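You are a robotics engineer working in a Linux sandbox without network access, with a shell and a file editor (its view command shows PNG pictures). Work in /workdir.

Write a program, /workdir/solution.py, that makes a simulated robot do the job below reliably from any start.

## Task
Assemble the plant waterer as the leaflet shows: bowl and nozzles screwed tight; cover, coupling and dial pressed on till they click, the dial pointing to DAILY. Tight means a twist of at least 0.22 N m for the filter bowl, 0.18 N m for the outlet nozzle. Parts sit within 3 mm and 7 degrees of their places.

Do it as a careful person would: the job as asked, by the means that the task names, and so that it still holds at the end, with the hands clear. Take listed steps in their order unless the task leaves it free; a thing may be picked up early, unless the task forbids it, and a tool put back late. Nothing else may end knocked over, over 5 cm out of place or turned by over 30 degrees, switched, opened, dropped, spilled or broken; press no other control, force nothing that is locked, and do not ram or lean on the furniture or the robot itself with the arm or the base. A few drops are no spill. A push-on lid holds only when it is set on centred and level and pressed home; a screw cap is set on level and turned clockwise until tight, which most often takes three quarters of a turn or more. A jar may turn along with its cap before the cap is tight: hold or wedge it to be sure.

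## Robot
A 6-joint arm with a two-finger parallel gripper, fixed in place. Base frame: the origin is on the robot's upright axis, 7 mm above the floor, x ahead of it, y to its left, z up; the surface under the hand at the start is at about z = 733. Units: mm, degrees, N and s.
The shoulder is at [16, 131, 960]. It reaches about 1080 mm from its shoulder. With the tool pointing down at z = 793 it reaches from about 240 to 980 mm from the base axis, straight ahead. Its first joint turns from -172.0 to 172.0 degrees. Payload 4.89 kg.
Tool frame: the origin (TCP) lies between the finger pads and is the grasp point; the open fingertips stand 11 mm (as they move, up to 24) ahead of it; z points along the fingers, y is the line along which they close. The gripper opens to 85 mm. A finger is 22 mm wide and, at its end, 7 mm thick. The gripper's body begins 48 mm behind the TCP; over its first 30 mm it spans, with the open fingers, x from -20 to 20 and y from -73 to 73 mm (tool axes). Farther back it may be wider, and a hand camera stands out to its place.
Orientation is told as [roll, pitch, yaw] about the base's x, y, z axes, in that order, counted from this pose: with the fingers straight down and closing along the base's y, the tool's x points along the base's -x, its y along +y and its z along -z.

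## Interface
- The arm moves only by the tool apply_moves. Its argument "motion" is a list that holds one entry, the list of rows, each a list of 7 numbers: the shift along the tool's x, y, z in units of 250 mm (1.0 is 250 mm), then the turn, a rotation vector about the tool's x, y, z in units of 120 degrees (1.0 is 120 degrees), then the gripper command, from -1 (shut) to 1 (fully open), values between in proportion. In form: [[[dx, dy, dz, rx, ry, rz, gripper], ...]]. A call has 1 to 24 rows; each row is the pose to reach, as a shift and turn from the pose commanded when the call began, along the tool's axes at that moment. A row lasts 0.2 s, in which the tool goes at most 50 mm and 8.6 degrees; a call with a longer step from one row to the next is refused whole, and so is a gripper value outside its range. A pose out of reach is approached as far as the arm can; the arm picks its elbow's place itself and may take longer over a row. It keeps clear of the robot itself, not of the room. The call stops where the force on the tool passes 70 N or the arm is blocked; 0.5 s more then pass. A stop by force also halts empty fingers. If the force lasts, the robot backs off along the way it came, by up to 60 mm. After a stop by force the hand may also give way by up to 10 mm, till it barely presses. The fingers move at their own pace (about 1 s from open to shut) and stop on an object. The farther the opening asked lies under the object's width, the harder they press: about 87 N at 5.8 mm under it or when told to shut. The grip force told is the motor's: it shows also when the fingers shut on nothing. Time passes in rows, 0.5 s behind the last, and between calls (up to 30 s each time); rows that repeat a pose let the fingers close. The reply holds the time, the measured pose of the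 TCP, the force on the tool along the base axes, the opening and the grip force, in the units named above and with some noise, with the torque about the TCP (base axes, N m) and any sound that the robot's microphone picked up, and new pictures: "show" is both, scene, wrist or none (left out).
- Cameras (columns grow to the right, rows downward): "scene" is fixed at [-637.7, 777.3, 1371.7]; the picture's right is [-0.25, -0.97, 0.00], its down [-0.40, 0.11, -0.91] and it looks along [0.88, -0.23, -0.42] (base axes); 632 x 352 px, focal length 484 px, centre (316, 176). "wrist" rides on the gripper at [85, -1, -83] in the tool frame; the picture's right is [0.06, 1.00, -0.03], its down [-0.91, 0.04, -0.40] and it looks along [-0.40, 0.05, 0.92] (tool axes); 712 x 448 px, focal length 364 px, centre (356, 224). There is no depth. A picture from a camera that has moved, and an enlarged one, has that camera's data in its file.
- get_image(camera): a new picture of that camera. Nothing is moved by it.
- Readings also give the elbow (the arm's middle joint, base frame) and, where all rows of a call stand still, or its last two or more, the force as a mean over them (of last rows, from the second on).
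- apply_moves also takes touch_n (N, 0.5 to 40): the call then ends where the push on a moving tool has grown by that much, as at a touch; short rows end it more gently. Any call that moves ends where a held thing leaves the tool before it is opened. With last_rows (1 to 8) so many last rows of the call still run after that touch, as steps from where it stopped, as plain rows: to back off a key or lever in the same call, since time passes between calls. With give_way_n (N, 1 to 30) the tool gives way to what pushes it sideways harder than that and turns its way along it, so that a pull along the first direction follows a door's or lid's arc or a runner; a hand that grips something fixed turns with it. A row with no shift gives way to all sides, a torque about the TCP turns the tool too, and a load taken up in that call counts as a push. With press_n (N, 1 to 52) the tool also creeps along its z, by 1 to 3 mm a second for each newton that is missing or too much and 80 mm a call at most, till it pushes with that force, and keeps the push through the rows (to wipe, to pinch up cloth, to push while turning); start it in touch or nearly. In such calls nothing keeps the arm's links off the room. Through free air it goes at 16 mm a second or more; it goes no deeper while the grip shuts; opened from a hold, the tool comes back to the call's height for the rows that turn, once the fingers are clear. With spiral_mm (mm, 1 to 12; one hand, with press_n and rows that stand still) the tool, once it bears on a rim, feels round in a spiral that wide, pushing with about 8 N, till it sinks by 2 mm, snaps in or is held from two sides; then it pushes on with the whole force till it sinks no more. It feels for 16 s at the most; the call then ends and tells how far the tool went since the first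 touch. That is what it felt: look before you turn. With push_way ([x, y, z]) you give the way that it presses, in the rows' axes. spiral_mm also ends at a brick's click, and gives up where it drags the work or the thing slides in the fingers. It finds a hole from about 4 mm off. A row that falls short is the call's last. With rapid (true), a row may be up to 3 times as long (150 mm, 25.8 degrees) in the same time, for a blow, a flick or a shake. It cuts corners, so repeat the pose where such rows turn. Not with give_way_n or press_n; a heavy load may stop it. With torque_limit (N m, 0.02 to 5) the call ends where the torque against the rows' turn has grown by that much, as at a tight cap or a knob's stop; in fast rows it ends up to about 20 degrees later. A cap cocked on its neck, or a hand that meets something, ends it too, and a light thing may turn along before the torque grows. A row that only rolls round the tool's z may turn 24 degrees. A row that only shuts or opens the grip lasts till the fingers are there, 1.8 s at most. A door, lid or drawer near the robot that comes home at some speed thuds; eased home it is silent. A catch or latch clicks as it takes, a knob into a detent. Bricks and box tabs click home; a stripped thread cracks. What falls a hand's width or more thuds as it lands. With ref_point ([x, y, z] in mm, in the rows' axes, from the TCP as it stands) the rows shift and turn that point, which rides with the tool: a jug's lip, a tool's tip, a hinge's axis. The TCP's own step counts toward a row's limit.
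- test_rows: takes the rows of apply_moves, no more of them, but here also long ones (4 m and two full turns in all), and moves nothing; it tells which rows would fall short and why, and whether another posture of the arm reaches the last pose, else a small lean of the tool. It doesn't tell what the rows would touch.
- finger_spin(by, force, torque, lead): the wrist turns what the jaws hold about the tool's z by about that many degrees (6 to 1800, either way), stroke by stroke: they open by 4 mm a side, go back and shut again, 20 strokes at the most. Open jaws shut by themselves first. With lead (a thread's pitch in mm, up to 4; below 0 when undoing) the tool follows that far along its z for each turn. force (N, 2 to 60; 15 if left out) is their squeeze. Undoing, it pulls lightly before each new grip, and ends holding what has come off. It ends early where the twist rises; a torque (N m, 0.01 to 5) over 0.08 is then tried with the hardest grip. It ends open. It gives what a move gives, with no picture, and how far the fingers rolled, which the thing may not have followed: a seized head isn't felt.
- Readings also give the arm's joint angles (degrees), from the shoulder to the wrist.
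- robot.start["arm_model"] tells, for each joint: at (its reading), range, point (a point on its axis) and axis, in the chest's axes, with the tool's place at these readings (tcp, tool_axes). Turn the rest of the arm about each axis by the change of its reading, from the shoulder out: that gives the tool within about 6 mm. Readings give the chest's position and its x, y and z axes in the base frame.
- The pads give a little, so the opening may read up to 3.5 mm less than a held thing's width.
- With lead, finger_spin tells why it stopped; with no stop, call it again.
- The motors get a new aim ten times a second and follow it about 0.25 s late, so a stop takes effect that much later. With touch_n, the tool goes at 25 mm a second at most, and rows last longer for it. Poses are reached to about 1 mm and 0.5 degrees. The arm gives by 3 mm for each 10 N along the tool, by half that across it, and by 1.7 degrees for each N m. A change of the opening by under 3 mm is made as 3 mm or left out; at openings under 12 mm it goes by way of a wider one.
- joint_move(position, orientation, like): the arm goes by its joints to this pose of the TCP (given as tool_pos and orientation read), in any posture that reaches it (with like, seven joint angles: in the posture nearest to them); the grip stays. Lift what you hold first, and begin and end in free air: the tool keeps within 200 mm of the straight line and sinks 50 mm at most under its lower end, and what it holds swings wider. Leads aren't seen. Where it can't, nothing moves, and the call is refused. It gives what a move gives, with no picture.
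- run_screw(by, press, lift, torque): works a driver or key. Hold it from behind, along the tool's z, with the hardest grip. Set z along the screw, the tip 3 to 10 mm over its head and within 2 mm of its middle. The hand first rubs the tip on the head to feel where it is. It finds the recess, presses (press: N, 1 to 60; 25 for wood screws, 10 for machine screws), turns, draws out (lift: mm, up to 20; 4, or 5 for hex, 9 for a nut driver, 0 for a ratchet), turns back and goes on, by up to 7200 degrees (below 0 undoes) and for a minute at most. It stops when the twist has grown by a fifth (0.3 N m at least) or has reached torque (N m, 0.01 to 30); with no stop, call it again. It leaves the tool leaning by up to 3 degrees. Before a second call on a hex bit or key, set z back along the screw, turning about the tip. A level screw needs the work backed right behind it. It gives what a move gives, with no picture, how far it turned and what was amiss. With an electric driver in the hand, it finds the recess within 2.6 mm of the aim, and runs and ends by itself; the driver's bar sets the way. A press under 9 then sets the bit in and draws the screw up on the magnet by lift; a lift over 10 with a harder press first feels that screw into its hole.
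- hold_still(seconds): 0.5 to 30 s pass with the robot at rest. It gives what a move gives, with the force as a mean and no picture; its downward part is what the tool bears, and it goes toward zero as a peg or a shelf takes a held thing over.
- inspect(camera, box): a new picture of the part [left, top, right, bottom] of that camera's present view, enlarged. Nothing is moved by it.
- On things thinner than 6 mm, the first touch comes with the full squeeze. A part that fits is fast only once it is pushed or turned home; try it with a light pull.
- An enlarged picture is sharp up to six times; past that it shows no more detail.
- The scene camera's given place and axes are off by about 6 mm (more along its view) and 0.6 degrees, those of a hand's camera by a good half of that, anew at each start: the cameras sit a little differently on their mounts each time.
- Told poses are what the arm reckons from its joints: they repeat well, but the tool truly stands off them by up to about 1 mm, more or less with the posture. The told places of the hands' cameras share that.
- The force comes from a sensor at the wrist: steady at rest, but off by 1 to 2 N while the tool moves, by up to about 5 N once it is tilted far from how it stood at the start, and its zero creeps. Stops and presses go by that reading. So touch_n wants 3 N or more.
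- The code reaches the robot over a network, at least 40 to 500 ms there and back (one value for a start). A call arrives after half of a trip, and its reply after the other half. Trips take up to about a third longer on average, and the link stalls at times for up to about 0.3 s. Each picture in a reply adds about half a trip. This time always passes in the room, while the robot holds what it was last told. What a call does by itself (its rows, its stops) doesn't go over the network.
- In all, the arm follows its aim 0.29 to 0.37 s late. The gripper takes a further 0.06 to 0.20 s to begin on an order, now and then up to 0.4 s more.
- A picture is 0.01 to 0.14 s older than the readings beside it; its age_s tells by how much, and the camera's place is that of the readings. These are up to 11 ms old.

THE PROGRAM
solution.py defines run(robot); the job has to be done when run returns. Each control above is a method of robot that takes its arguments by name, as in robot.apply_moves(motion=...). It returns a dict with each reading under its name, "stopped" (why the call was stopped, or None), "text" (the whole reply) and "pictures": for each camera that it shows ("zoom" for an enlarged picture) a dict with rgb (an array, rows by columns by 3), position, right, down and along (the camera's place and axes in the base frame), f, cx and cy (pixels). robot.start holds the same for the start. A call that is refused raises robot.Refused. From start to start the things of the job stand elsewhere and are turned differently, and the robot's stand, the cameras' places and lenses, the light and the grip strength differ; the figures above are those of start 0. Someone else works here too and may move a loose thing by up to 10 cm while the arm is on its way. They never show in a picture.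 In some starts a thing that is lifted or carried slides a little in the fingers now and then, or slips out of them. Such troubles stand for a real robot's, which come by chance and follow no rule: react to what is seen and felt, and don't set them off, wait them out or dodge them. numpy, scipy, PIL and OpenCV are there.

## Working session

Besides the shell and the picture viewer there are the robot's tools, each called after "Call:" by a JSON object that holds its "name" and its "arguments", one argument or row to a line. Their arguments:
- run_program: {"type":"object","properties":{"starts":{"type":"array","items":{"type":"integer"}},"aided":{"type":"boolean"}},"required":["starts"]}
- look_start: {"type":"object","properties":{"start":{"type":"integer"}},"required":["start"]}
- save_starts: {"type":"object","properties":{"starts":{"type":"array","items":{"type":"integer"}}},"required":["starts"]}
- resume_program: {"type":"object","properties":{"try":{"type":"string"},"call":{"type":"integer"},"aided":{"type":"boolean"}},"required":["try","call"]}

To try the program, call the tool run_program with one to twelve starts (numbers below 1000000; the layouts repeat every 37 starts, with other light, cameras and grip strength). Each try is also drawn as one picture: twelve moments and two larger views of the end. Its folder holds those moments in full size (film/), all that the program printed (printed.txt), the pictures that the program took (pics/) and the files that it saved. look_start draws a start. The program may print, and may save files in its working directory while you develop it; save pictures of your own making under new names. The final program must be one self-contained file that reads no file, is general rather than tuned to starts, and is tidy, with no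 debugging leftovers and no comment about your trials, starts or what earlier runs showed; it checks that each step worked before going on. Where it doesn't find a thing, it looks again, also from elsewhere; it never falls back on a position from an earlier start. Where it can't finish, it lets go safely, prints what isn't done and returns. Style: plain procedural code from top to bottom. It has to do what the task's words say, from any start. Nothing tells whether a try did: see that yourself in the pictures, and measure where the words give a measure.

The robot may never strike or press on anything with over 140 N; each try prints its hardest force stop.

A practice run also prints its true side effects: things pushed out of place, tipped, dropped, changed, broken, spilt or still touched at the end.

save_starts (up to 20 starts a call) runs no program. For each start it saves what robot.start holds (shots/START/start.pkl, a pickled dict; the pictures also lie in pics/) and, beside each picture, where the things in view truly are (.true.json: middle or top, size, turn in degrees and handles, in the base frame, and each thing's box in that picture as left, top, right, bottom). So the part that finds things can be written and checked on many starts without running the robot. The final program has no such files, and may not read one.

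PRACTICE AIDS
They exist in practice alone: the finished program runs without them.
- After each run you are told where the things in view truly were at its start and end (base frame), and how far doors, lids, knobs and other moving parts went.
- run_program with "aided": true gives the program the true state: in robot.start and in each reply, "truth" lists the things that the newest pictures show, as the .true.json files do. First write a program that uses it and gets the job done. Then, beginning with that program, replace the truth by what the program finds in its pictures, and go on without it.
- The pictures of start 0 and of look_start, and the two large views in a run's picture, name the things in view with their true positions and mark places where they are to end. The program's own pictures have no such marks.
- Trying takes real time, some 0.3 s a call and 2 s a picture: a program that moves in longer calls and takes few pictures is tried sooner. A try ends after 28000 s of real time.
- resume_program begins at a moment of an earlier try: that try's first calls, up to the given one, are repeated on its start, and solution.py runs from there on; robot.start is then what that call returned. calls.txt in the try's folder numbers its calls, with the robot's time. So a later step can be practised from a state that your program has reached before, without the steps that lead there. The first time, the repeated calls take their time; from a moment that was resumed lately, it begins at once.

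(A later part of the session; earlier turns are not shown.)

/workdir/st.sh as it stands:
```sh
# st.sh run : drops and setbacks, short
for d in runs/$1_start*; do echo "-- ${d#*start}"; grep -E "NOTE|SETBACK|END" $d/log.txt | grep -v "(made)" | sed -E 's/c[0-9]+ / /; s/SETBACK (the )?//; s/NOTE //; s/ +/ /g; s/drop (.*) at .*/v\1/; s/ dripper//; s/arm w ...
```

```bash
cd /workdir && sh st.sh 027 44
```

```text
-- 11
62 vbowl;110 vbattery;143 vcover;190 vblue;227 vred;266 vyellow;292 yellow MOVED;348 vnozzle;387 vnozzle;423 cap called wrong;426 unscrew [0.3 -0.1 3.6] 35.6;427 nozzle did not come along;460 nozzle was stopped over its place;488 nozzle was stopped over its place;488 FAILED nozzle;503 vnozzle;524 red is not to be seen;543 red is not to be seen;562 red is not to be seen;562 FAILED red;567 fingers have missed the nozzle;600 fingers can't get at the nozzle;645 vdial;666 nozzle MOVED;687 nozzle MOVED;728 END wall 4192 cpu 687;
-- 5
47 vscreen;78 vbowl;116 cap called wrong;119 unscrew [-0.0 0.0 4.9] 59.7;120 bowl did not come along;137 bowl is not to be seen;154 bowl is not to be seen;154 FAILED bowl;159 vbattery;178 screen is not to be seen;195 screen is not to be seen;212 screen is not to be seen;212 FAILED screen;217 battery MOVED;239 battery MOVED;261 battery MOVED;290 battery was stopped over its place;290 FAILED battery;296 vbattery;318 vcover;357 vblue;379 STOP 3: the held thing left the tool; th;431 vyellow;472 vwhite;495 white is not to be seen;518 white is not to be seen;545 bowl MOVED;545 FAILED white;550 vnozzle;593 vnozzle;629 nozzle did not come along;653 vnozzle;677 STOP 7: the held thing left the tool; th;711 nozzle is not to be seen;728 nozzle is not to be seen;745 nozzle is not to be seen;762 nozzle is not to be seen;762 FAILED nozzle;767 vdial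;796 no free way to the next pose;827 vcoupling;849 STOP 24: the held thing left the tool; t;881 END wall 6783 cpu 2646;
-- 6
37 vseal;64 seal is not at its place;105 vbowl;153 vbattery;172 no free way to the next pose;191 no free way to the next pose;210 no free way to the next pose;210 FAILED battery;215 vcover;254 vblue;291 vred;354 vnozzle;399 vnozzle;442 vnozzle;483 vnozzle;522 vdial;545 no free way to the next pose;582 vcoupling;608 END wall 3377 cpu 487;
-- 7
38 vseal;70 vscreen;101 vbowl;143 vbattery;176 vcover;232 red MOVED;256 vred;289 fingers can't get at the red;312 fingers can't get at the red;312 FAILED red;317 vyellow;365 vnozzle;416 cap called wrong;419 unscrew [0.3 -0.3 4.6] 36.0;420 nozzle did not come along;447 nozzle did not come along;474 nozzle did not come along;501 nozzle did not come along;501 FAILED nozzle;507 nozzle did not come along;534 nozzle did not come along;561 nozzle did not come along;588 nozzle did not come along;588 FAILED nozzle;597 vnozzle;624 nozzle did not come along;651 nozzle did not come along;678 nozzle did not come along;678 FAILED nozzle;683 vdial;724 vcoupling;760 END wall 4064 cpu 751;
-- 8
37 vseal;64 seal is not at its place;105 vbowl;129 STOP 16: the held thing left the tool; t;171 vbattery;210 vcover;242 cover does not go onto its place;290 vblue;327 vred;346 red is not to be seen;365 red is not to be seen;384 red is not to be seen;384 FAILED red;389 vyellow;432 fingers can't get at the yellow;465 fingers can't get at the yellow;532 vnozzle;560 cap called wrong;563 unscrew [-0.2 -0.5 4.1] 35.7;564 nozzle did not come along;591 nozzle did not come along;618 nozzle did not come along;618 FAILED nozzle;624 nozzle did not come along;651 nozzle did not come along;678 nozzle did not come along;705 nozzle did not come along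;705 FAILED nozzle;711 nozzle did not come along;736 fingers can't get at the nozzle;763 nozzle did not come along;790 nozzle did not come along;790 FAILED nozzle;795 vdial;830 vcoupling;851 no free way to the next pose;872 no free way to the next pose;893 no free way to the next pose;893 FAILED coupling;893 END wall 5398 cpu 1060;
```

```bash
cd /workdir && ls && wc -l src/*.py && cat mk.sh
```

```text
cal.pkl
dev.py
ed.py
ex.sh
gt.pkl
lg.sh
mk.sh
mont.py
pics
res.py
runs
sb.py
shots
sl.sh
sm.py
solution.py
src
st.sh
start0
sv.py
t1.py
t2.py
t3.py
t4.py
t5.py
t6.py
t7.py
t8.py
t9.py
t_chain.py
t_cov.py
t_dim.py
t_flip.py
t_ik.py
t_plan.py
t_rec.py
t_rec2.py
t_seal.py
trc.sh
tt.py
u.py
v
   208 src/a_arm.py
   109 src/b_cam.py
   226 src/c_space.py
   154 src/d_body.py
   107 src/e_parts.py
   319 src/f_find.py
   125 src/g_examine.py
   118 src/h_grasp.py
   191 src/i_handle.py
   100 src/j_fit.py
   293 src/k_steps.py
    18 src/x1.py
    49 src/x2.py
    42 src/x3.py
    12 src/x4.py
     3 src/x5.py
    15 src/x6.py
    40 src/x7.py
    55 src/x_base.py
    32 src/x_log.py
  2216 total
cd /workdir; cat src/[a-w]_*.py src/x_log.py "$@" > solution.py; python -c "import solution"
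```

```bash
cd /workdir && cat src/k_steps.py
```

```text
# ---------------------------------------------------------------- fitting the parts

LOOSE_JOINTS = ("lay", "set")


def leaflet_steps():
    """The parts in the leaflet's order.

    x, z: the foot's place on the body. depth: how far over that place the part can first meet something.
    entry: how far over it the part has passed the last rim. early: how far over it the fingers may let go.
    twist: what makes it tight.
    """
    def step(name, x, z, depth, entry, joint="set", twist=0.0, early=0, axes=np.eye(3)):
        return SimpleNamespace(name=name, pos=on_body(x, 0, z), axes=world.axes @ axes, depth=depth * world.scale,
                               entry=entry * world.scale, early=early * world.scale, joint=joint, twist=twist, done=False)

    return [step("seal", FILTER_X, BODY_TOP, 24, 10, "lay", early=25),
            step("screen", FILTER_X, NECK_TOP, 12, 8),
            step("bowl", FILTER_X, 43, 57, 11, "screw", 0.22),
            step("battery", BATTERY_HOLES[0], 37, 33, 29, early=14),
            step("battery", BATTERY_HOLES[1], 87.5, 33, 29, early=14, axes=turn((0, 1, 0), 180)),
            step("cover", 0, 55, 33, 12, "click"),
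            *(step(colour + " dripper", x, 40, 12, 9) for colour, x in zip(DRIPPER_COLOURS, OUTLETS)),
            *(step("nozzle", x, 42, 19, 8.5, "screw", 0.18) for x in OUTLETS),
            step("dial", DIAL_X, 40, 10, 7, "click", axes=turn(UP, -90)),
            step("coupling", INLET_X, 43, 22, 17, "click")]


def steps_left():
    return [step for step in world.steps if not step.done]


def height_over(step):
    return held_part().pos[2] - step.pos[2]


def bring_over(step, axes):
    """Brings the held part to just over the first thing that it can meet at its place."""
    pos, rot = pose_for((step.pos, axes))
    travel(pos + (step.depth + 28) * UP, rot)
    check_load()
    pos, rot = pose_for((step.pos, axes))
    lean = angle_between(rot[:, 2], -UP)
    if (min(room_at(pos + (step.early + 1) * UP, rot, arm.width, obstacles())) < 0
            or lean > {"click": 8, "screw": 3}.get(step.joint, 70)):
        raise Setback(f"the {step.name} has slid too far in the fingers")
    if move(pos + (step.depth + 6) * UP, rot, step=4, touch_n=4)["stopped"]:
        move(arm.pos + 25 * UP, step=8)
        raise Setback(f"the {step.name} was stopped over its place")
    settle(pos, rot, max(arm.load.pos, 2 * arm.load.centre - arm.load.pos, key=lambda end: end[2]))


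def insert(step, axes):
    """Lowers the held part past the rims of its place, feeling round if it lands on one. Tells if it clicked."""
    for _ in range(3):
        bring_over(step, axes)
        feel_by(-(height_over(step) + 3) * UP)
        log('  put',world.settled,held_part().pos-step.pos,arm.force); take_view(step.pos+15*UP,80) #DEV
        for _ in range(2):
            if holding() and height_over(step) > step.entry:
                if clicked(press_down(9, spiral_mm=4)):
                    return True
                log('  spiral',held_part().pos-step.pos,arm.force) #DEV
        if not holding():
            raise Setback(f"the {step.name} has slipped out of the fingers")
        if height_over(step) < step.entry + 1.5:
            return False
        move(arm.pos + (step.depth + 28 - height_over(step)) * UP, step=5)
    raise Setback(f"the {step.name} does not go onto its place")


def reach_down_to(point, width, yaw):
    """Lowers the empty fingers, opened to a width, till their tips are at a point or touch something.

    Gives the tool's position with the tips at the point.
    """
    rot = min((hand_down(heading(world.axes[:, 0]) + yaw + flip) for flip in (0, 180)),
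              key=lambda rot: abs(wrist_roll(point, rot)))
    pos = point + tip_length(width) * UP
    travel(pos + 26 * UP, rot)
    set_opening(width)
    settle(pos, rot, tip_length(width) * UP)
    feel_by(at_height(arm.pos, pos[2]) - arm.pos, step=2)
    return pos


def back_off_to(pos):
    if arm.force[2] > 5:
        press_down(2)
    move(pos, step=5)


def push_seal(z, opening, yaw, most):
    """Pushes the seal's top down to a height on the body, with the fingertips, and tells whether it got there."""
    pos = reach_down_to(on_body(FILTER_X, 0, z) - UP, opening * world.scale, yaw)
    log('  seal',arm.pos-pos,round(arm.width/world.scale,1),world.settled) #DEV
    if z == NECK_TOP and arm.pos[2] - pos[2] > 4:
        middle = at_height(pos, arm.pos[2])
        rub = [(middle + 2.2 * level(yaw), arm.rot) for yaw in range(0, 400, 20)] + [(middle, arm.rot)] * 2
        send(rub, press_n=6)
        log('   press',arm.pos-pos,arm.force) #DEV
    for force in range(12, most + 1, 12):
        if arm.pos[2] - pos[2] > 1.8:
            press_down(force)
            log('   press',arm.pos-pos,arm.force) #DEV
    there = arm.pos[2] - pos[2] < 2.3
    back_off_to(pos + 26 * UP)
    return there


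def seat_seal(step):
    """Centres the seal on the filter's neck, starts it level, pushes it right down and tells whether it lies flat."""
    seal = KINDS["seal"]
    for most in (36, 48, 48):
        for yaw in (45, 135):
            pos = reach_down_to(step.pos + 2 * UP, (2 * seal.radius + 18) * world.scale, yaw)
            set_opening(2 * seal.radius * world.scale + 0.5)
            log('  centre',arm.pos-pos,arm.width/world.scale); take_view(step.pos,70) #DEV
            set_opening(arm.width + 8)
            move(pos + 26 * UP, step=8)
        if any(push_seal(NECK_TOP, 26, yaw, most) for yaw in (135, 45)):
            flat = 0
            for yaw in (135, 45, 135, 45):
                flat = (flat + 1) * push_seal(BODY_TOP + seal.height, 2 * seal.through + 3, yaw, 48)
                if flat == 2:
                    return True
    return False


def press_home(step):
    """Presses on a part's top with the fingertips, harder and harder, and tells whether it has gone home."""
    top = step.pos + KINDS[step.name].height * world.scale * max(step.axes[2, 2], 0) * UP
    pos = reach_down_to(top - UP, 0, 0)
    log('  top',arm.pos-pos) #DEV
    for force in (12, 25, 40, 52, 52):
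        home = clicked(press_down(force)) or (step.joint == "set" and arm.pos[2] - pos[2] < 2.2)
        if home:
            break
    else:
        home = clicked(move(arm.pos - 3 * UP, step=0.5))
    log('  click',home,force,arm.pos-pos,arm.force) #DEV
    back_off_to(pos + 26 * UP)
    return home


def screw_tight(step):
    """Turns the part between the fingers clockwise until it takes half as much again as the twist asked for."""
    for _ in range(3):
        reply = take_reading(arm.robot.finger_spin(by=900, force=20, torque=1.5 * step.twist, lead=2))
        log('  spin',held_part().pos-step.pos,repr(reply['stopped']),extra(reply)) #DEV
        if "torque asked for" in (reply["stopped"] or ""):
            return True
    return False


def put_on(step, axes):
    """Fits the held part, lets go of it and tells whether it was felt or heard to go home."""
    if step.joint == "lay":
        bring_over(step, axes)
        feel_by(-6 * UP)
        let_go()
        return seat_seal(step)
    home = insert(step, axes)
    if step.joint == "set":
        home = height_over(step) < 1.8
    elif step.joint == "screw":
        home = screw_tight(step)
    log('  home',home,held_part().pos-step.pos) #DEV
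    let_go()
    return home or (step.joint != "screw" and press_home(step))


def ring_tones(part, views, radius):
    """The logarithm of the colour on a ring round a part's top."""
    ring = circle(2 * part.centre - part.pos, radius * world.scale, 48, part.axes)[:, :3]
    return np.median([np.log(sample(view.image, project(view, ring)[None])[0] + 15) for view in views], axis=(0, 1))


def has_own_colour(part, views):
    """Tells the seal and the drippers from their empty seats on the green body, whose edges are much like theirs."""
    if part.name == "seal":
        return (ring_tones(part, views, 18.7) - ring_tones(part, views, 29)) @ (-1, 2, -1) < -0.11
    return "dripper" not in part.name or max(ring_tones(part, views, 4) - ring_tones(part, views, 16)) > 0.25


def look_at_place(step, axes):
    """The part as it is seen at or over its place, or None if it is not there."""
    part, views = replace_loose(None, make_part(step.name, step.pos, axes)), []
    for pose in two_viewpoints(part):
        travel(*pose)
        views.append(close_view(part))
    replace_loose(part)
    seen, share = measured(part, views, obstacles())
    first=share #DEV
    if share < 0.75:
        other, better = best_of([measured(make_part(step.name, step.pos + z * UP, axes), views, obstacles())
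                                 for z in np.arange(3, step.entry + 6, 3)], 1)[0]
        if better > share + 0.08:
            seen, share = other, better
    log('  seat',(seen.pos-step.pos)@world.axes/world.scale,round(angle_between(seen.axes[:,2],axes[:,2]),1),round(angle_between(seen.axes[:,0],axes[:,0]),1),f'sh{first:.2f}/{share:.2f}') #DEV
    enough = 0.68 if step.name == "battery" else 0.54
    return seen if share > enough and has_own_colour(seen, views) else None


def sits_right(part, step):
    turned = angle_between(part.axes[:, 0], step.axes[:, 0]) * (step.name == "dial")
    tilted = angle_between(part.axes[:, 2], step.axes[:, 2])
    return np.linalg.norm(part.pos - step.pos) < 2.8 and max(turned, tilted) < 5.5


def tick_off(step, axes, home):
    """Counts a step as done if its part has gone home and is seen to sit right. Gives the part as it is seen."""
    part = look_at_place(step, axes)
    if part and part.pos[2] - step.pos[2] > 1.8 and step.joint in LOOSE_JOINTS:
        home = seat_seal(step) if step.joint == "lay" else press_home(step)
        part = look_at_place(step, axes)
    step.done = bool(part and home and sits_right(part, step))
    if step.done:
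        part.step = step
        world.fitted.append(part)
    else:
        replace_loose(None, part)
    return part


def unscrew(part):
    """Takes a cap that sits wrong off its thread."""
    plan = best_grasp(part, from_above(part, True, 0, part.kind.free * world.scale), [(part.pos, part.axes)])
    if plan:
        pick(part, plan[0], threaded=True)


def do_step(step):
    axes = fetch(step)
    part = tick_off(step, axes, put_on(step, axes))
    if part is None:
        raise Setback(f"the {step.name} is not at its place")
    if not step.done:
        if step.joint == "screw":
            unscrew(part)
        raise Setback(f"the {step.name} does not sit right")


def check_body():
    """Looks at the place of the step in hand and at the parts that a knock may have taken off the body again."""
    step = steps_left()[0]
    fallen_on = tick_off(step, step.axes, step.joint in LOOSE_JOINTS)
    caps = [part for part in world.fitted if part.step.joint not in LOOSE_JOINTS] + [fallen_on] * bool(fallen_on)
    for part in [part for part in world.fitted if part.step.joint == "set" and part.step is not step]:
        if all(np.linalg.norm((cap.pos - part.pos)[:2]) > 20 for cap in caps):
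            world.fitted = [other for other in world.fitted if other is not part]
            part.step.done = False
            tick_off(part.step, part.step.axes, True)


def assemble():
    """Does the steps in their order. After a setback it frees the hand, looks everything over and tries again."""
    setbacks = 0
    while (not world.steps or steps_left()) and setbacks < TRIES_PER_STEP:
        try:
            if not world.steps:
                measure_body()
                world.steps = leaflet_steps()
            if setbacks and world.surveys:
                empty_hand()
                rise()
                check_body()
            if setbacks or not world.surveys:
                rise()
                survey()
                log('survey',len(world.loose),'of',len(steps_left())+1) #DEV
            do_step(steps_left()[0])
            setbacks = 0
        except (Setback, arm.robot.Refused) as setback:
            print("Setback:", setback)
            log('SETBACK',setback) #DEV
            setbacks += 1


def run(robot):
    set_up_arm(robot)
    world.loose, world.fitted, world.scenery, world.steps, world.failed_grasps, world.surveys = [], [], [], [], [], 0
    assemble()
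    empty_hand()
    rise()
    if not world.steps:
        print("Nothing is done: the waterer's body was not found.")
    elif steps_left():
        print("Not fitted:", ", ".join(step.name for step in steps_left()))
    else:
        print("The waterer is assembled.")
```

```bash
cd /workdir && cat src/a_arm.py src/b_cam.py src/c_space.py
```

```text
"""Assembles the plant waterer in the leaflet's order, guided by the wrist camera and by touch."""
from functools import cache
from itertools import chain, combinations, product
from types import SimpleNamespace

import cv2
import numpy as np
from scipy.ndimage import grey_opening
from scipy.spatial.transform import Rotation

UP = np.array([0.0, 0.0, 1.0])
FINGERS_DOWN = np.diag([-1.0, 1.0, -1.0])
ROUGH_TABLE_Z = 733.0
SHOULDER_MEETS_BODY = -11.0
TRIES_PER_STEP = 7

# The body's frame lies on the table under the battery box: x toward the outlets, y away from DAILY.
# All sizes are nominal ones in mm; the scale that is measured on the body holds for the parts too.
BODY_X = (-160, 300)
INLET_X, FILTER_X, DIAL_X = -135, -75, 58
BODY_TOP, NECK_TOP = 38, 50
BATTERY_HOLES = (-13, 13)
OUTLETS = (110, 162, 214, 266)
TABLE = np.array([(-530, -365), (665, 490)])
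LEAFLET_LEAN = 30

arm = SimpleNamespace()
world = SimpleNamespace()


class Setback(Exception):
    """A step has not worked."""


# ---------------------------------------------------------------- geometry

def unit(v):
    v = np.asarray(v, float)
    return v / np.maximum(np.linalg.norm(v, axis=-1, keepdims=True), 1e-12)


def turn(axis, degrees):
    return Rotation.from_rotvec(unit(axis) * np.radians(degrees)).as_matrix()


def turn_by(vector):
    return Rotation.from_rotvec(np.radians(vector)).as_matrix()


def turn_vector(matrix):
    return np.degrees(Rotation.from_matrix(matrix).as_rotvec())


def angle_between(a, b):
    return float(np.degrees(np.arccos(np.clip(unit(a) @ unit(b), -1, 1))))


def swing(a, b):
    """The shortest turn that takes direction a to direction b."""
    axis = np.cross(a, b)
    if np.linalg.norm(axis) < 1e-9:
        axis = np.cross(a, [0.6, 0.8, 0.0])
    return turn(axis, angle_between(a, b))


def level(degrees):
    return np.array([np.cos(np.radians(degrees)), np.sin(np.radians(degrees)), 0.0])


def pointing(z):
    """Axes with this z and a level y."""
    y = unit(np.cross(UP, z))
    return np.column_stack([np.cross(y, z), y, z])


def heading(v):
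    return float(np.degrees(np.arctan2(v[1], v[0])))


def wrapped(degrees):
    return (degrees + 180) % 360 - 180


def at_height(point, z):
    return np.array([point[0], point[1], z])


# ---------------------------------------------------------------- the arm

def take_reading(reply):
    arm.pos = np.array(reply["tool_pos"], float)
    arm.rot = Rotation.from_euler("xyz", reply["orientation"], degrees=True).as_matrix() @ FINGERS_DOWN
    arm.width = reply["gripper_width"]
    arm.grip = reply["grip_force"]
    arm.force = np.array(reply["contact_force"], float)
    arm.torque = np.array(reply["torque"], float) #DEV
    return reply


def set_up_arm(robot):
    start = robot.start
    arm.robot = robot
    arm.opening = 85.0
    arm.load = None
    take_reading(start)
    model = start["arm_model"]
    point, axis = np.array(model["point"]), np.array(model["axis"])
    across = np.eye(3) - np.outer(axis[1], axis[1])
    arm.root = np.array(start["chest position"]) + point[0]
    arm.upper = np.linalg.norm(across @ (point[3] - point[1]))
    arm.fore = np.linalg.norm(across @ (point[4] - point[3]))
    arm.side = (point[5] - point[0]) @ axis[1]
    arm.wrist = (point[5] - point[6]) @ axis[5]
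    arm.hand = (np.array(model["tcp"]) - point[5]) @ axis[6]
    arm.limits = np.array(model["range"])[[0, 1, 3, 4, 5, 6]]
    arm.limits[1, 0] = SHOULDER_MEETS_BODY
    view = start["pictures"]["wrist"]
    arm.eye = arm.rot.T @ (np.array(view["position"]) - arm.pos)
    arm.eye_axes = arm.rot.T @ np.column_stack([view["right"], view["down"], view["along"]])
    arm.focal = view["f"]
    arm.frame = np.array(view["rgb"].shape[1::-1])
    arm.eye_error = np.zeros(6)


def wrist_axes(pos, pointing):
    """The hand's pivot, the arm's plane and the last but one joint's axis for a tool position and direction."""
    pivot = pos - arm.hand * pointing - arm.root
    reach = max(np.hypot(pivot[0], pivot[1]), arm.side + 1)
    bearing = heading(pivot) - np.degrees(np.arcsin(arm.side / reach))
    return pivot, bearing, unit(np.cross(level(bearing + 90), pointing))


def joints_for(pos, rot):
    """The six joint angles at a tool pose, or None where the arm can't reach it with some room to spare."""
    pivot, bearing, axis = wrist_axes(pos, rot[:, 2])
    out = level(bearing)
    knuckle = pivot + arm.wrist * axis
    r, h = knuckle @ out, knuckle[2]
    bend = (r * r + h * h - arm.upper ** 2 - arm.fore ** 2) / (2 * arm.upper * arm.fore)
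    if not -0.9 < bend < 0.985 or r < 110:
        return None
    elbow = np.arccos(bend)
    shoulder = np.arctan2(r, h) - np.arctan2(arm.fore * np.sin(elbow), arm.upper + arm.fore * bend)
    pitch = shoulder + elbow - np.arctan2(axis[2], -axis @ out)
    side = np.arccos(rot[:, 2] @ level(bearing + 90))
    roll = np.arctan2(np.cross(axis, rot[:, 0]) @ rot[:, 2], axis @ rot[:, 0])
    joints = np.array([bearing, *np.degrees([shoulder, elbow, pitch, side, roll])])
    inside = np.all(joints > arm.limits[:, 0] + 3) and np.all(joints < arm.limits[:, 1] - 3)
    return joints if inside and 20 < joints[4] < 160 else None


def wrist_roll(pos, rot):
    axis = wrist_axes(pos, rot[:, 2])[2]
    return float(np.degrees(np.arctan2(np.cross(axis, rot[:, 0]) @ rot[:, 2], axis @ rot[:, 0])))


def poses_between(start, end, step=40.0, turn_step=7.5):
    """Poses along a straight way, turning the way round that the last joint allows."""
    (p0, r0), (p1, r1) = start, end
    roll0, roll1 = wrist_roll(p0, r0), wrist_roll(p1, r1)
    lean = turn_vector(swing(r0[:, 2], r1[:, 2]))
    count = max(1, int(np.ceil(np.linalg.norm(p1 - p0) / step)))
    while True:
        poses = []
        for share in np.linspace(0, 1, count + 1):
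            pos, z = p0 + share * (p1 - p0), turn_by(share * lean) @ r0[:, 2]
            x = turn(z, roll0 + share * (roll1 - roll0)) @ wrist_axes(pos, z)[2]
            poses.append((pos, np.column_stack([x, np.cross(z, x), z])))
        largest = max(np.linalg.norm(turn_vector(a[1].T @ b[1])) for a, b in zip(poses, poses[1:]))
        if largest <= turn_step:
            return poses[1:]
        count = max(count + 1, int(count * largest / turn_step))


def send(poses, **options):
    """One call of apply_moves through poses that are given in the base frame."""
    grip = float(np.clip(arm.opening / 42.5 - 1, -1, 1))
    rows = [[*(arm.rot.T @ (pos - arm.pos) / 250).tolist(), *(turn_vector(arm.rot.T @ rot) / 120).tolist(), grip]
            for pos, rot in poses]
    reply = take_reading(arm.robot.apply_moves(motion=[rows], **options))
    if "out of reach" in reply["text"] and not reply["stopped"]:
        reply["stopped"] = "out of reach"
    if arm.load and has_parted(reply):
        arm.load_width = np.inf
    return reply


def has_parted(reply):
    return "left the tool" in (reply["stopped"] or "")


def follow(poses, **options):
    for first in range(0, len(poses), 22):
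        batch = poses[first:first + 22]
        reply = send(batch + batch[-1:] * 2, **options)
        if reply["stopped"]:
            break
    return reply


def move(pos, rot=None, step=40.0, **options):
    """Goes straight to a pose. Empty fingers go on when they are stopped for parting from a thing that they touched."""
    end = np.asarray(pos, float), arm.rot if rot is None else rot
    for _ in range(3):
        reply = follow(poses_between((arm.pos, arm.rot), end, step), **options)
        if arm.load or not has_parted(reply):
            break
    return reply


# ---------------------------------------------------------------- pictures

def make_view(picture):
    return SimpleNamespace(
        image=np.asarray(picture["rgb"], np.float32), focal=float(picture["f"]),
        centre=np.array([picture["cx"], picture["cy"]]) - 0.5, told_eye=np.array(picture["position"], float),
        told_axes=np.column_stack([picture["right"], picture["down"], picture["along"]]),
        fingers=finger_blocks(arm.pos, arm.rot, arm.width))


def camera(view, error=None):
    """The place and axes of a view's camera, with the measured error of its mount taken out."""
    error = arm.eye_error if error is None else error
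    return view.told_eye + view.told_axes @ error[:3], view.told_axes @ turn_by(error[3:])


def project(view, points, error=None):
    eye, axes = camera(view, error)
    local = (np.asarray(points) - eye) @ axes
    return view.centre + view.focal * local[..., :2] / np.maximum(local[..., 2:], 5.0)


def on_level(view, pixels, z):
    """Where the rays through these pixels meet the level plane at height z."""
    eye, axes = camera(view)
    rays = (np.asarray(pixels) - view.centre) / view.focal @ axes[:, :2].T + axes[:, 2]
    return eye + rays * (z - eye[2]) / np.minimum(rays[..., 2:], -1e-3)


def sample(image, pixels):
    pixels = np.asarray(pixels, np.float32)
    return cv2.remap(image, pixels[..., 0], pixels[..., 1], cv2.INTER_LINEAR, borderMode=cv2.BORDER_REPLICATE)


def in_picture(view, pixels, margin=2):
    return np.all((pixels >= margin) & (pixels < np.array(view.image.shape[1::-1]) - margin), axis=-1)


def circle(centre, radius, count=32, axes=np.eye(3)):
    """Points on a circle, each with the circle's direction there."""
    angles = np.linspace(0, 2 * np.pi, count, endpoint=False)[:, None]
    out = np.cos(angles) * axes[:, 0] + np.sin(angles) * axes[:, 1]
    return np.hstack([centre + radius * out, np.cross(axes[:, 2], out)])


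def line(a, b, count=12):
    a, b = np.asarray(a, float), np.asarray(b, float)
    shares = np.linspace(0.08, 0.92, count)[:, None]
    return np.hstack([a + shares * (b - a), np.tile(unit(b - a), (count, 1))])


def edge_pixels(view, edges, error=None):
    pixels = project(view, edges[:, :3], error)
    along = unit(project(view, edges[:, :3] + 0.1 * edges[:, 3:], error) - pixels)
    return pixels, along[:, ::-1] * [1, -1]


def nearest_edges(view, pixels, normals, reach):
    """How far along each normal the plainest edge lies, in pixels, and how plain it is."""
    if not hasattr(view, "tones"):
        view.tones = cv2.GaussianBlur(np.log(view.image + 25), (0, 0), 0.9)
    steps = np.arange(-int(reach) - 2, int(reach) + 3)
    spots = pixels[:, None] + steps[:, None] * normals[:, None]
    along = normals[:, None, ::-1] * [1.5, -1.5]
    profile = sum(sample(view.tones, spots + k * along) for k in (-1, 0, 1)) / 3
    slope = np.linalg.norm(profile[:, 2:] - profile[:, :-2], axis=2)
    peak = (slope[:, 1:-1] >= slope[:, :-2]) & (slope[:, 1:-1] > slope[:, 2:])
    best = np.argmax(slope[:, 1:-1] * peak * np.exp(-0.7 * (steps[2:-2] / reach) ** 2), axis=1)
    rows = np.arange(len(pixels))
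    before, middle, after = (slope[rows, best + k] for k in range(3))
    shift = 0.5 * (before - after) / np.minimum(before - 2 * middle + after, -1e-6)
    return steps[2:-2][best] + np.clip(shift, -0.5, 0.5), middle * peak[rows, best]


def fit_edges(outline, guess, doubt, views, reaches):
    """Adjusts the numbers in guess until outline(numbers, view) lies on the edges in the views.

    outline gives pixels, normals, which of them are in sight and the pixels per mm. doubt tells how far
    each number may be off. Returns the numbers and the share of the outline that lies on an edge.
    """
    guess, doubt = np.array(guess, float), np.array(doubt, float)
    numbers = guess.copy()
    for reach in reaches:
        slopes, gaps, weights, slack = [], [], [], []
        for view in views:
            pixels, normals, seen, zoom = outline(numbers, view)
            seen = seen & in_picture(view, pixels)
            if not seen.any():
                continue
            gap, plainness = nearest_edges(view, pixels[seen], normals[seen], max(2.0, reach * zoom))
            moved = [np.sum((outline(numbers + nudge, view)[0] - pixels) * normals, axis=1)[seen]
                     for nudge in np.diag(0.01 * doubt)]
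            slopes.append(np.transpose(moved) / (0.01 * zoom))
            gaps.append(gap / zoom)
            weights.append(np.clip((plainness - 0.02) / 0.1, 0, 1))
            slack.append(np.full(len(gap), max(0.2, 0.8 / zoom)))
        if not gaps:
            return numbers, 0.0
        slopes, gaps, weights, slack = (np.concatenate(x) for x in (slopes, gaps, weights, slack))
        step = np.zeros(len(numbers))
        for spread in (1.0, 0.6, 0.4, 0.3, 0.25):
            left = gaps - slopes @ step
            trust = weights / (1 + (left / np.maximum(slack, spread * reach)) ** 2) ** 2 / (3 * slack) ** 2
            step = np.linalg.solve(slopes.T @ (slopes * trust[:, None]) + np.eye(len(step)),
                                   slopes.T @ (trust * gaps) - (numbers - guess) / doubt)
        numbers = numbers + step * doubt
    return numbers, float(np.mean((np.abs(gaps - slopes @ step) < 2 * slack) & (weights > 0.2)))


# ---------------------------------------------------------------- keeping clear

def block(origin, axes, xs, ys, zs, scale=1.0, colour=None):
    """A box that spans these ranges in a frame."""
    spans = np.array([xs, ys, zs], float) * scale
    return SimpleNamespace(centre=origin + axes @ spans.mean(axis=1), axes=axes, is_round=False, colour=colour,
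                           half=np.abs(spans[:, 1] - spans[:, 0]) / 2)


def post(origin, axes, x, radius, zs, scale=1.0, colour=None):
    """A cylinder along a frame's z."""
    solid = block(origin, axes, (x - radius, x + radius), (-radius, radius), zs, scale, colour)
    solid.is_round = True
    return solid


def corners(solid, grow=0.0):
    signs = np.array([[x, y, z] for x in (-1, 1) for y in (-1, 1) for z in (-1, 1)], float)
    if solid.is_round:
        signs = np.vstack([circle(UP * z, 1.0, 12)[:, :3] for z in (-1, 1)])
    return solid.centre + (signs * (solid.half + grow)) @ solid.axes.T


def distance_to(solid, points):
    local = np.abs((points - solid.centre) @ solid.axes)
    if solid.is_round:
        local[..., :2] = np.hypot(local[..., :1], local[..., 1:2]) * [1, 0]
    beyond = local - solid.half
    return np.linalg.norm(np.maximum(beyond, 0), axis=-1) + np.minimum(beyond.max(axis=-1), 0)


def gap_between(balls, solids, enough=30.0):
    """The smallest gap between balls (x, y, z, radius) and solids, up to enough."""
    if not solids or not len(balls):
        return enough
    middle = balls[:, :3].mean(axis=0)
    spread = np.max(np.linalg.norm(balls[:, :3] - middle, axis=1) + balls[:, 3])
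    bounds = (np.linalg.norm([solid.centre - middle for solid in solids], axis=1) - spread
              - np.linalg.norm([solid.half for solid in solids], axis=1))
    for index in np.argsort(bounds):
        if bounds[index] >= enough or enough < 0:
            break
        enough = min(enough, np.min(distance_to(solids[index], balls[:, :3]) - balls[:, 3]))
    return enough


def crossed(solids, starts, end, grow=0.0):
    """Which of the straight lines from starts to end pass through one of the solids, taken as boxes."""
    hit = np.zeros(len(starts), bool)
    for solid in solids:
        a = (starts - solid.centre) @ solid.axes
        way = (end - solid.centre) @ solid.axes - a + 1e-9
        low, high = (-solid.half - grow - a) / way, (solid.half + grow - a) / way
        hit |= np.maximum(np.minimum(low, high).max(axis=1), 0) < np.minimum(np.maximum(low, high).min(axis=1), 1)
    return hit


def tip_length(width):
    """How far the fingertips stand ahead of the TCP at this opening."""
    return float(np.sqrt(57.15 ** 2 - (width / 2 - 4.9) ** 2) - 32.3)


def ball_grid(xs, ys, zs, radius=0.0):
    return np.array([[x, y, z, radius] for x in xs for y in ys for z in zs], float)


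@cache
def hand_shape(width, play):
    """The fingers, as they open from width by play on each side, and the rest of the hand, as balls."""
    out, tip = width / 2 + play, tip_length(width)
    finger = np.vstack([
        ball_grid(np.linspace(-11, 11, 7), (out, out + 7), tip - np.array([0, 4, 8, 14, 22, 30, 38])),
        ball_grid(np.linspace(-11, 11, 7), (out - play,), (tip,)),
        ball_grid((-7.5, 0, 7.5), (out + 13.3,), tip - np.array([6.5, 12, 18, 26, 34, 41]))])
    links = [ball_grid((-7, 7), (out + 7, out + 16), (tip - 47,), 8)]
    for share in np.linspace(0, 1, 5):
        y, z = (1 - share) * np.array([out + 24, tip - 52]) + share * np.array([56 + out / 6, -68 - out / 2])
        links.append(ball_grid((-12, 0, 12), (y,), (z,), 9))
    links = np.vstack(links + [ball_grid((0,), (0, 20), (-70, -88), 23), ball_grid((-47,), (10,), (-89, -115), 9)])
    lens = placed(ball_grid((-9, 9), (-9, 9), (-5, -23), 8), arm.eye + arm.eye_axes @ arm.eye_error[:3], arm.eye_axes)
    mirror = [1, -1, 1, 1]
    return (np.vstack([finger, finger * mirror]),
            np.vstack([links, links * mirror, ball_grid((0,), (0,), (-118, -145, -175, -205), 42), lens]))


def placed(balls, pos, rot):
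    return np.column_stack([pos + balls[:, :3] @ rot.T, balls[:, 3]])


def arm_balls(pos, rot, joints):
    """The wrist and the forearm as balls."""
    pivot, bearing, axis = wrist_axes(pos, rot[:, 2])
    knuckle = pivot + arm.wrist * axis
    end = knuckle - arm.side * level(bearing + 90)
    elbow = arm.upper * turn(level(bearing + 90), joints[1]) @ UP
    spots = [pivot, pivot - 25 * rot[:, 2], (pivot + knuckle) / 2, knuckle + 20 * axis, (knuckle + end) / 2]
    spots += [end + share * (elbow - end) for share in np.linspace(0, 1, 7)]
    return np.column_stack([arm.root + spots, np.full(len(spots), 52.0)])


def finger_blocks(pos, rot, width):
    out, tip = width / 2, tip_length(width)
    return [block(pos, rot, (-x, x), (side * out, side * (out + y)), (tip - back, tip - front))
            for side in (-1, 1) for x, y, back, front in ((11, 7, 38, 0), (7.5, 13.3, 45, 6), (15, 14, 50, 36),
                                                          (20, 34, 110, 43), (20, 60, 110, 68))]


def solids_of(parts):
    return [solid for part in parts for solid in part.solids]


def obstacles(but=None):
    """Everything on the table that the hand has to keep off, as solids."""
    return world.body + world.scenery + solids_of(part for part in world.loose + world.fitted if part is not but)


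def room_at(pos, rot, width, solids, load=None, play=0):
    """The gap that the fingers, with their load, and the rest of the robot have at a tool pose."""
    joints = joints_for(pos, rot)
    if joints is None:
        return -1.0, -1.0
    fingers, hand = hand_shape(round(width), play)
    rest = placed(hand, pos, rot), arm_balls(pos, rot, joints)
    rest_gap = min(30.0, *(np.min(balls[:, 2] - balls[:, 3]) - world.table for balls in rest))
    for balls in rest:
        rest_gap = gap_between(balls, solids, rest_gap)
    if rest_gap < 0:
        return -1.0, -1.0
    fingers = placed(fingers if load is None else np.vstack([fingers, load]), pos, rot)
    return gap_between(fingers, solids), rest_gap


def within_reach(pos, rot):
    """The position, shifted toward the robot or away from it as far as the arm needs."""
    for share in sorted(np.linspace(-0.6, 0.3, 46), key=abs):
        shifted = pos + share * (at_height(arm.root, pos[2]) - pos)
        if joints_for(shifted, rot) is not None:
            return shifted
    return pos


def load_balls():
    """The held part as balls in the tool frame."""
    if arm.load is None:
        return None
    return np.vstack([[[*solid.centre, solid.half.min()], *([*corner, 0] for corner in corners(solid))]
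                      for solid in arm.load.solids])


def way_is_free(stops, margin):
    """Whether the robot keeps a margin all along a way, but near ends that have less room themselves."""
    solids, load = obstacles(), load_balls()
    ends = [(pos, room_at(pos, rot, arm.width, solids, load)) for pos, rot in (stops[0], stops[-1])]
    for start, end in zip(stops, stops[1:]):
        for pos, rot in poses_between(start, end, 14.0):
            wanted = np.min([np.maximum(gaps, 0) - 1.5 + 0.05 * np.linalg.norm(pos - at) for at, gaps in ends], axis=0)
            room = room_at(pos, rot, arm.width, solids, load)
            if joints_for(pos, rot) is None or np.any(room < np.minimum(wanted, margin)):
                return False
    return True


def plan_way(pos, rot):
    """The stops of the lowest free way to a pose: up, across and down; if need be with the hand upright on a detour."""
    start, end = (arm.pos, arm.rot), (pos, rot)
    middle = arm.root + 620 * level(heading(arm.pos + pos - 2 * arm.root))
    upright = [(p, swing(r[:, 2], -UP) @ r) for p, r in (start, end)]
    detours = [], upright, [(middle, arm.rot), (middle, hand_down(heading(middle))), (middle, rot)]
    for margin, detour, lift in product((9, 2.5), detours, (0, 20, 45, 75, 110, 160, 220)):
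        z = max(arm.pos[2], pos[2]) + lift
        high = [(within_reach(at_height(p, z), r), r) for p, r in (start, *detour, end)]
        if way_is_free([start, *high, end], margin):
            return [*high, end]
    return None


def travel(pos, rot):
    stops = plan_way(pos, rot)
    if stops is None:
        raise Setback("no free way to the next pose")
    for stop in stops:
        if np.linalg.norm(stop[0] - arm.pos) > 2.5 or np.linalg.norm(turn_vector(arm.rot.T @ stop[1])) > 1.5:
            reply = move(*stop, step=25.0 if arm.load or stop[0][2] < world.table + 130 else 40.0)
            if reply["stopped"]:
                raise Setback("the arm was stopped on its way: " + reply["stopped"])


def rise():
    move(within_reach(at_height(arm.pos, max(arm.pos[2], ROUGH_TABLE_Z + 220)), arm.rot))


def hand_down(yaw):
    return turn(UP, yaw) @ FINGERS_DOWN


def set_opening(width):
    arm.opening = float(np.clip(width, 0, 85))
    return send([(arm.pos, arm.rot)] * 3)


# ---------------------------------------------------------------- looking

def viewpoint(point, ray, distance, yaw=None):
    """The tool pose from which the camera sees a point along a ray, clear of the fingers."""
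    rot = hand_down(heading(point - arm.root) if yaw is None else yaw)
    rot = swing(rot @ unit([-0.33, 0, 1]), ray) @ rot
    return point - distance * unit(ray) - rot @ arm.eye, rot


def slanted(yaw, slant):
    """The direction that leaves straight down by slant degrees toward a heading."""
    return np.sin(np.radians(slant)) * level(yaw) - np.cos(np.radians(slant)) * UP


def take_view(point=None, span=None):
    """A picture of the wrist camera: all of it, or enlarged so that its height spans so many mm round a point."""
    if point is None:
        return make_view(arm.robot.get_image(camera="wrist")["pictures"]["wrist"])
    local = arm.eye_axes.T @ (arm.rot.T @ (point - arm.pos) - arm.eye) - arm.eye_error[:3]
    size = span * arm.focal * np.linalg.norm(local) / local[2] ** 2
    half = np.clip(size / arm.frame[1], 1 / 6, 0.95) * arm.frame / 2
    middle = np.clip(arm.frame / 2 + arm.focal * local[:2] / local[2], half, arm.frame - half)
    box = [int(round(x)) for x in (*(middle - half), *(middle + half))]
    return make_view(arm.robot.inspect(camera="wrist", box=box)["pictures"]["zoom"])
```

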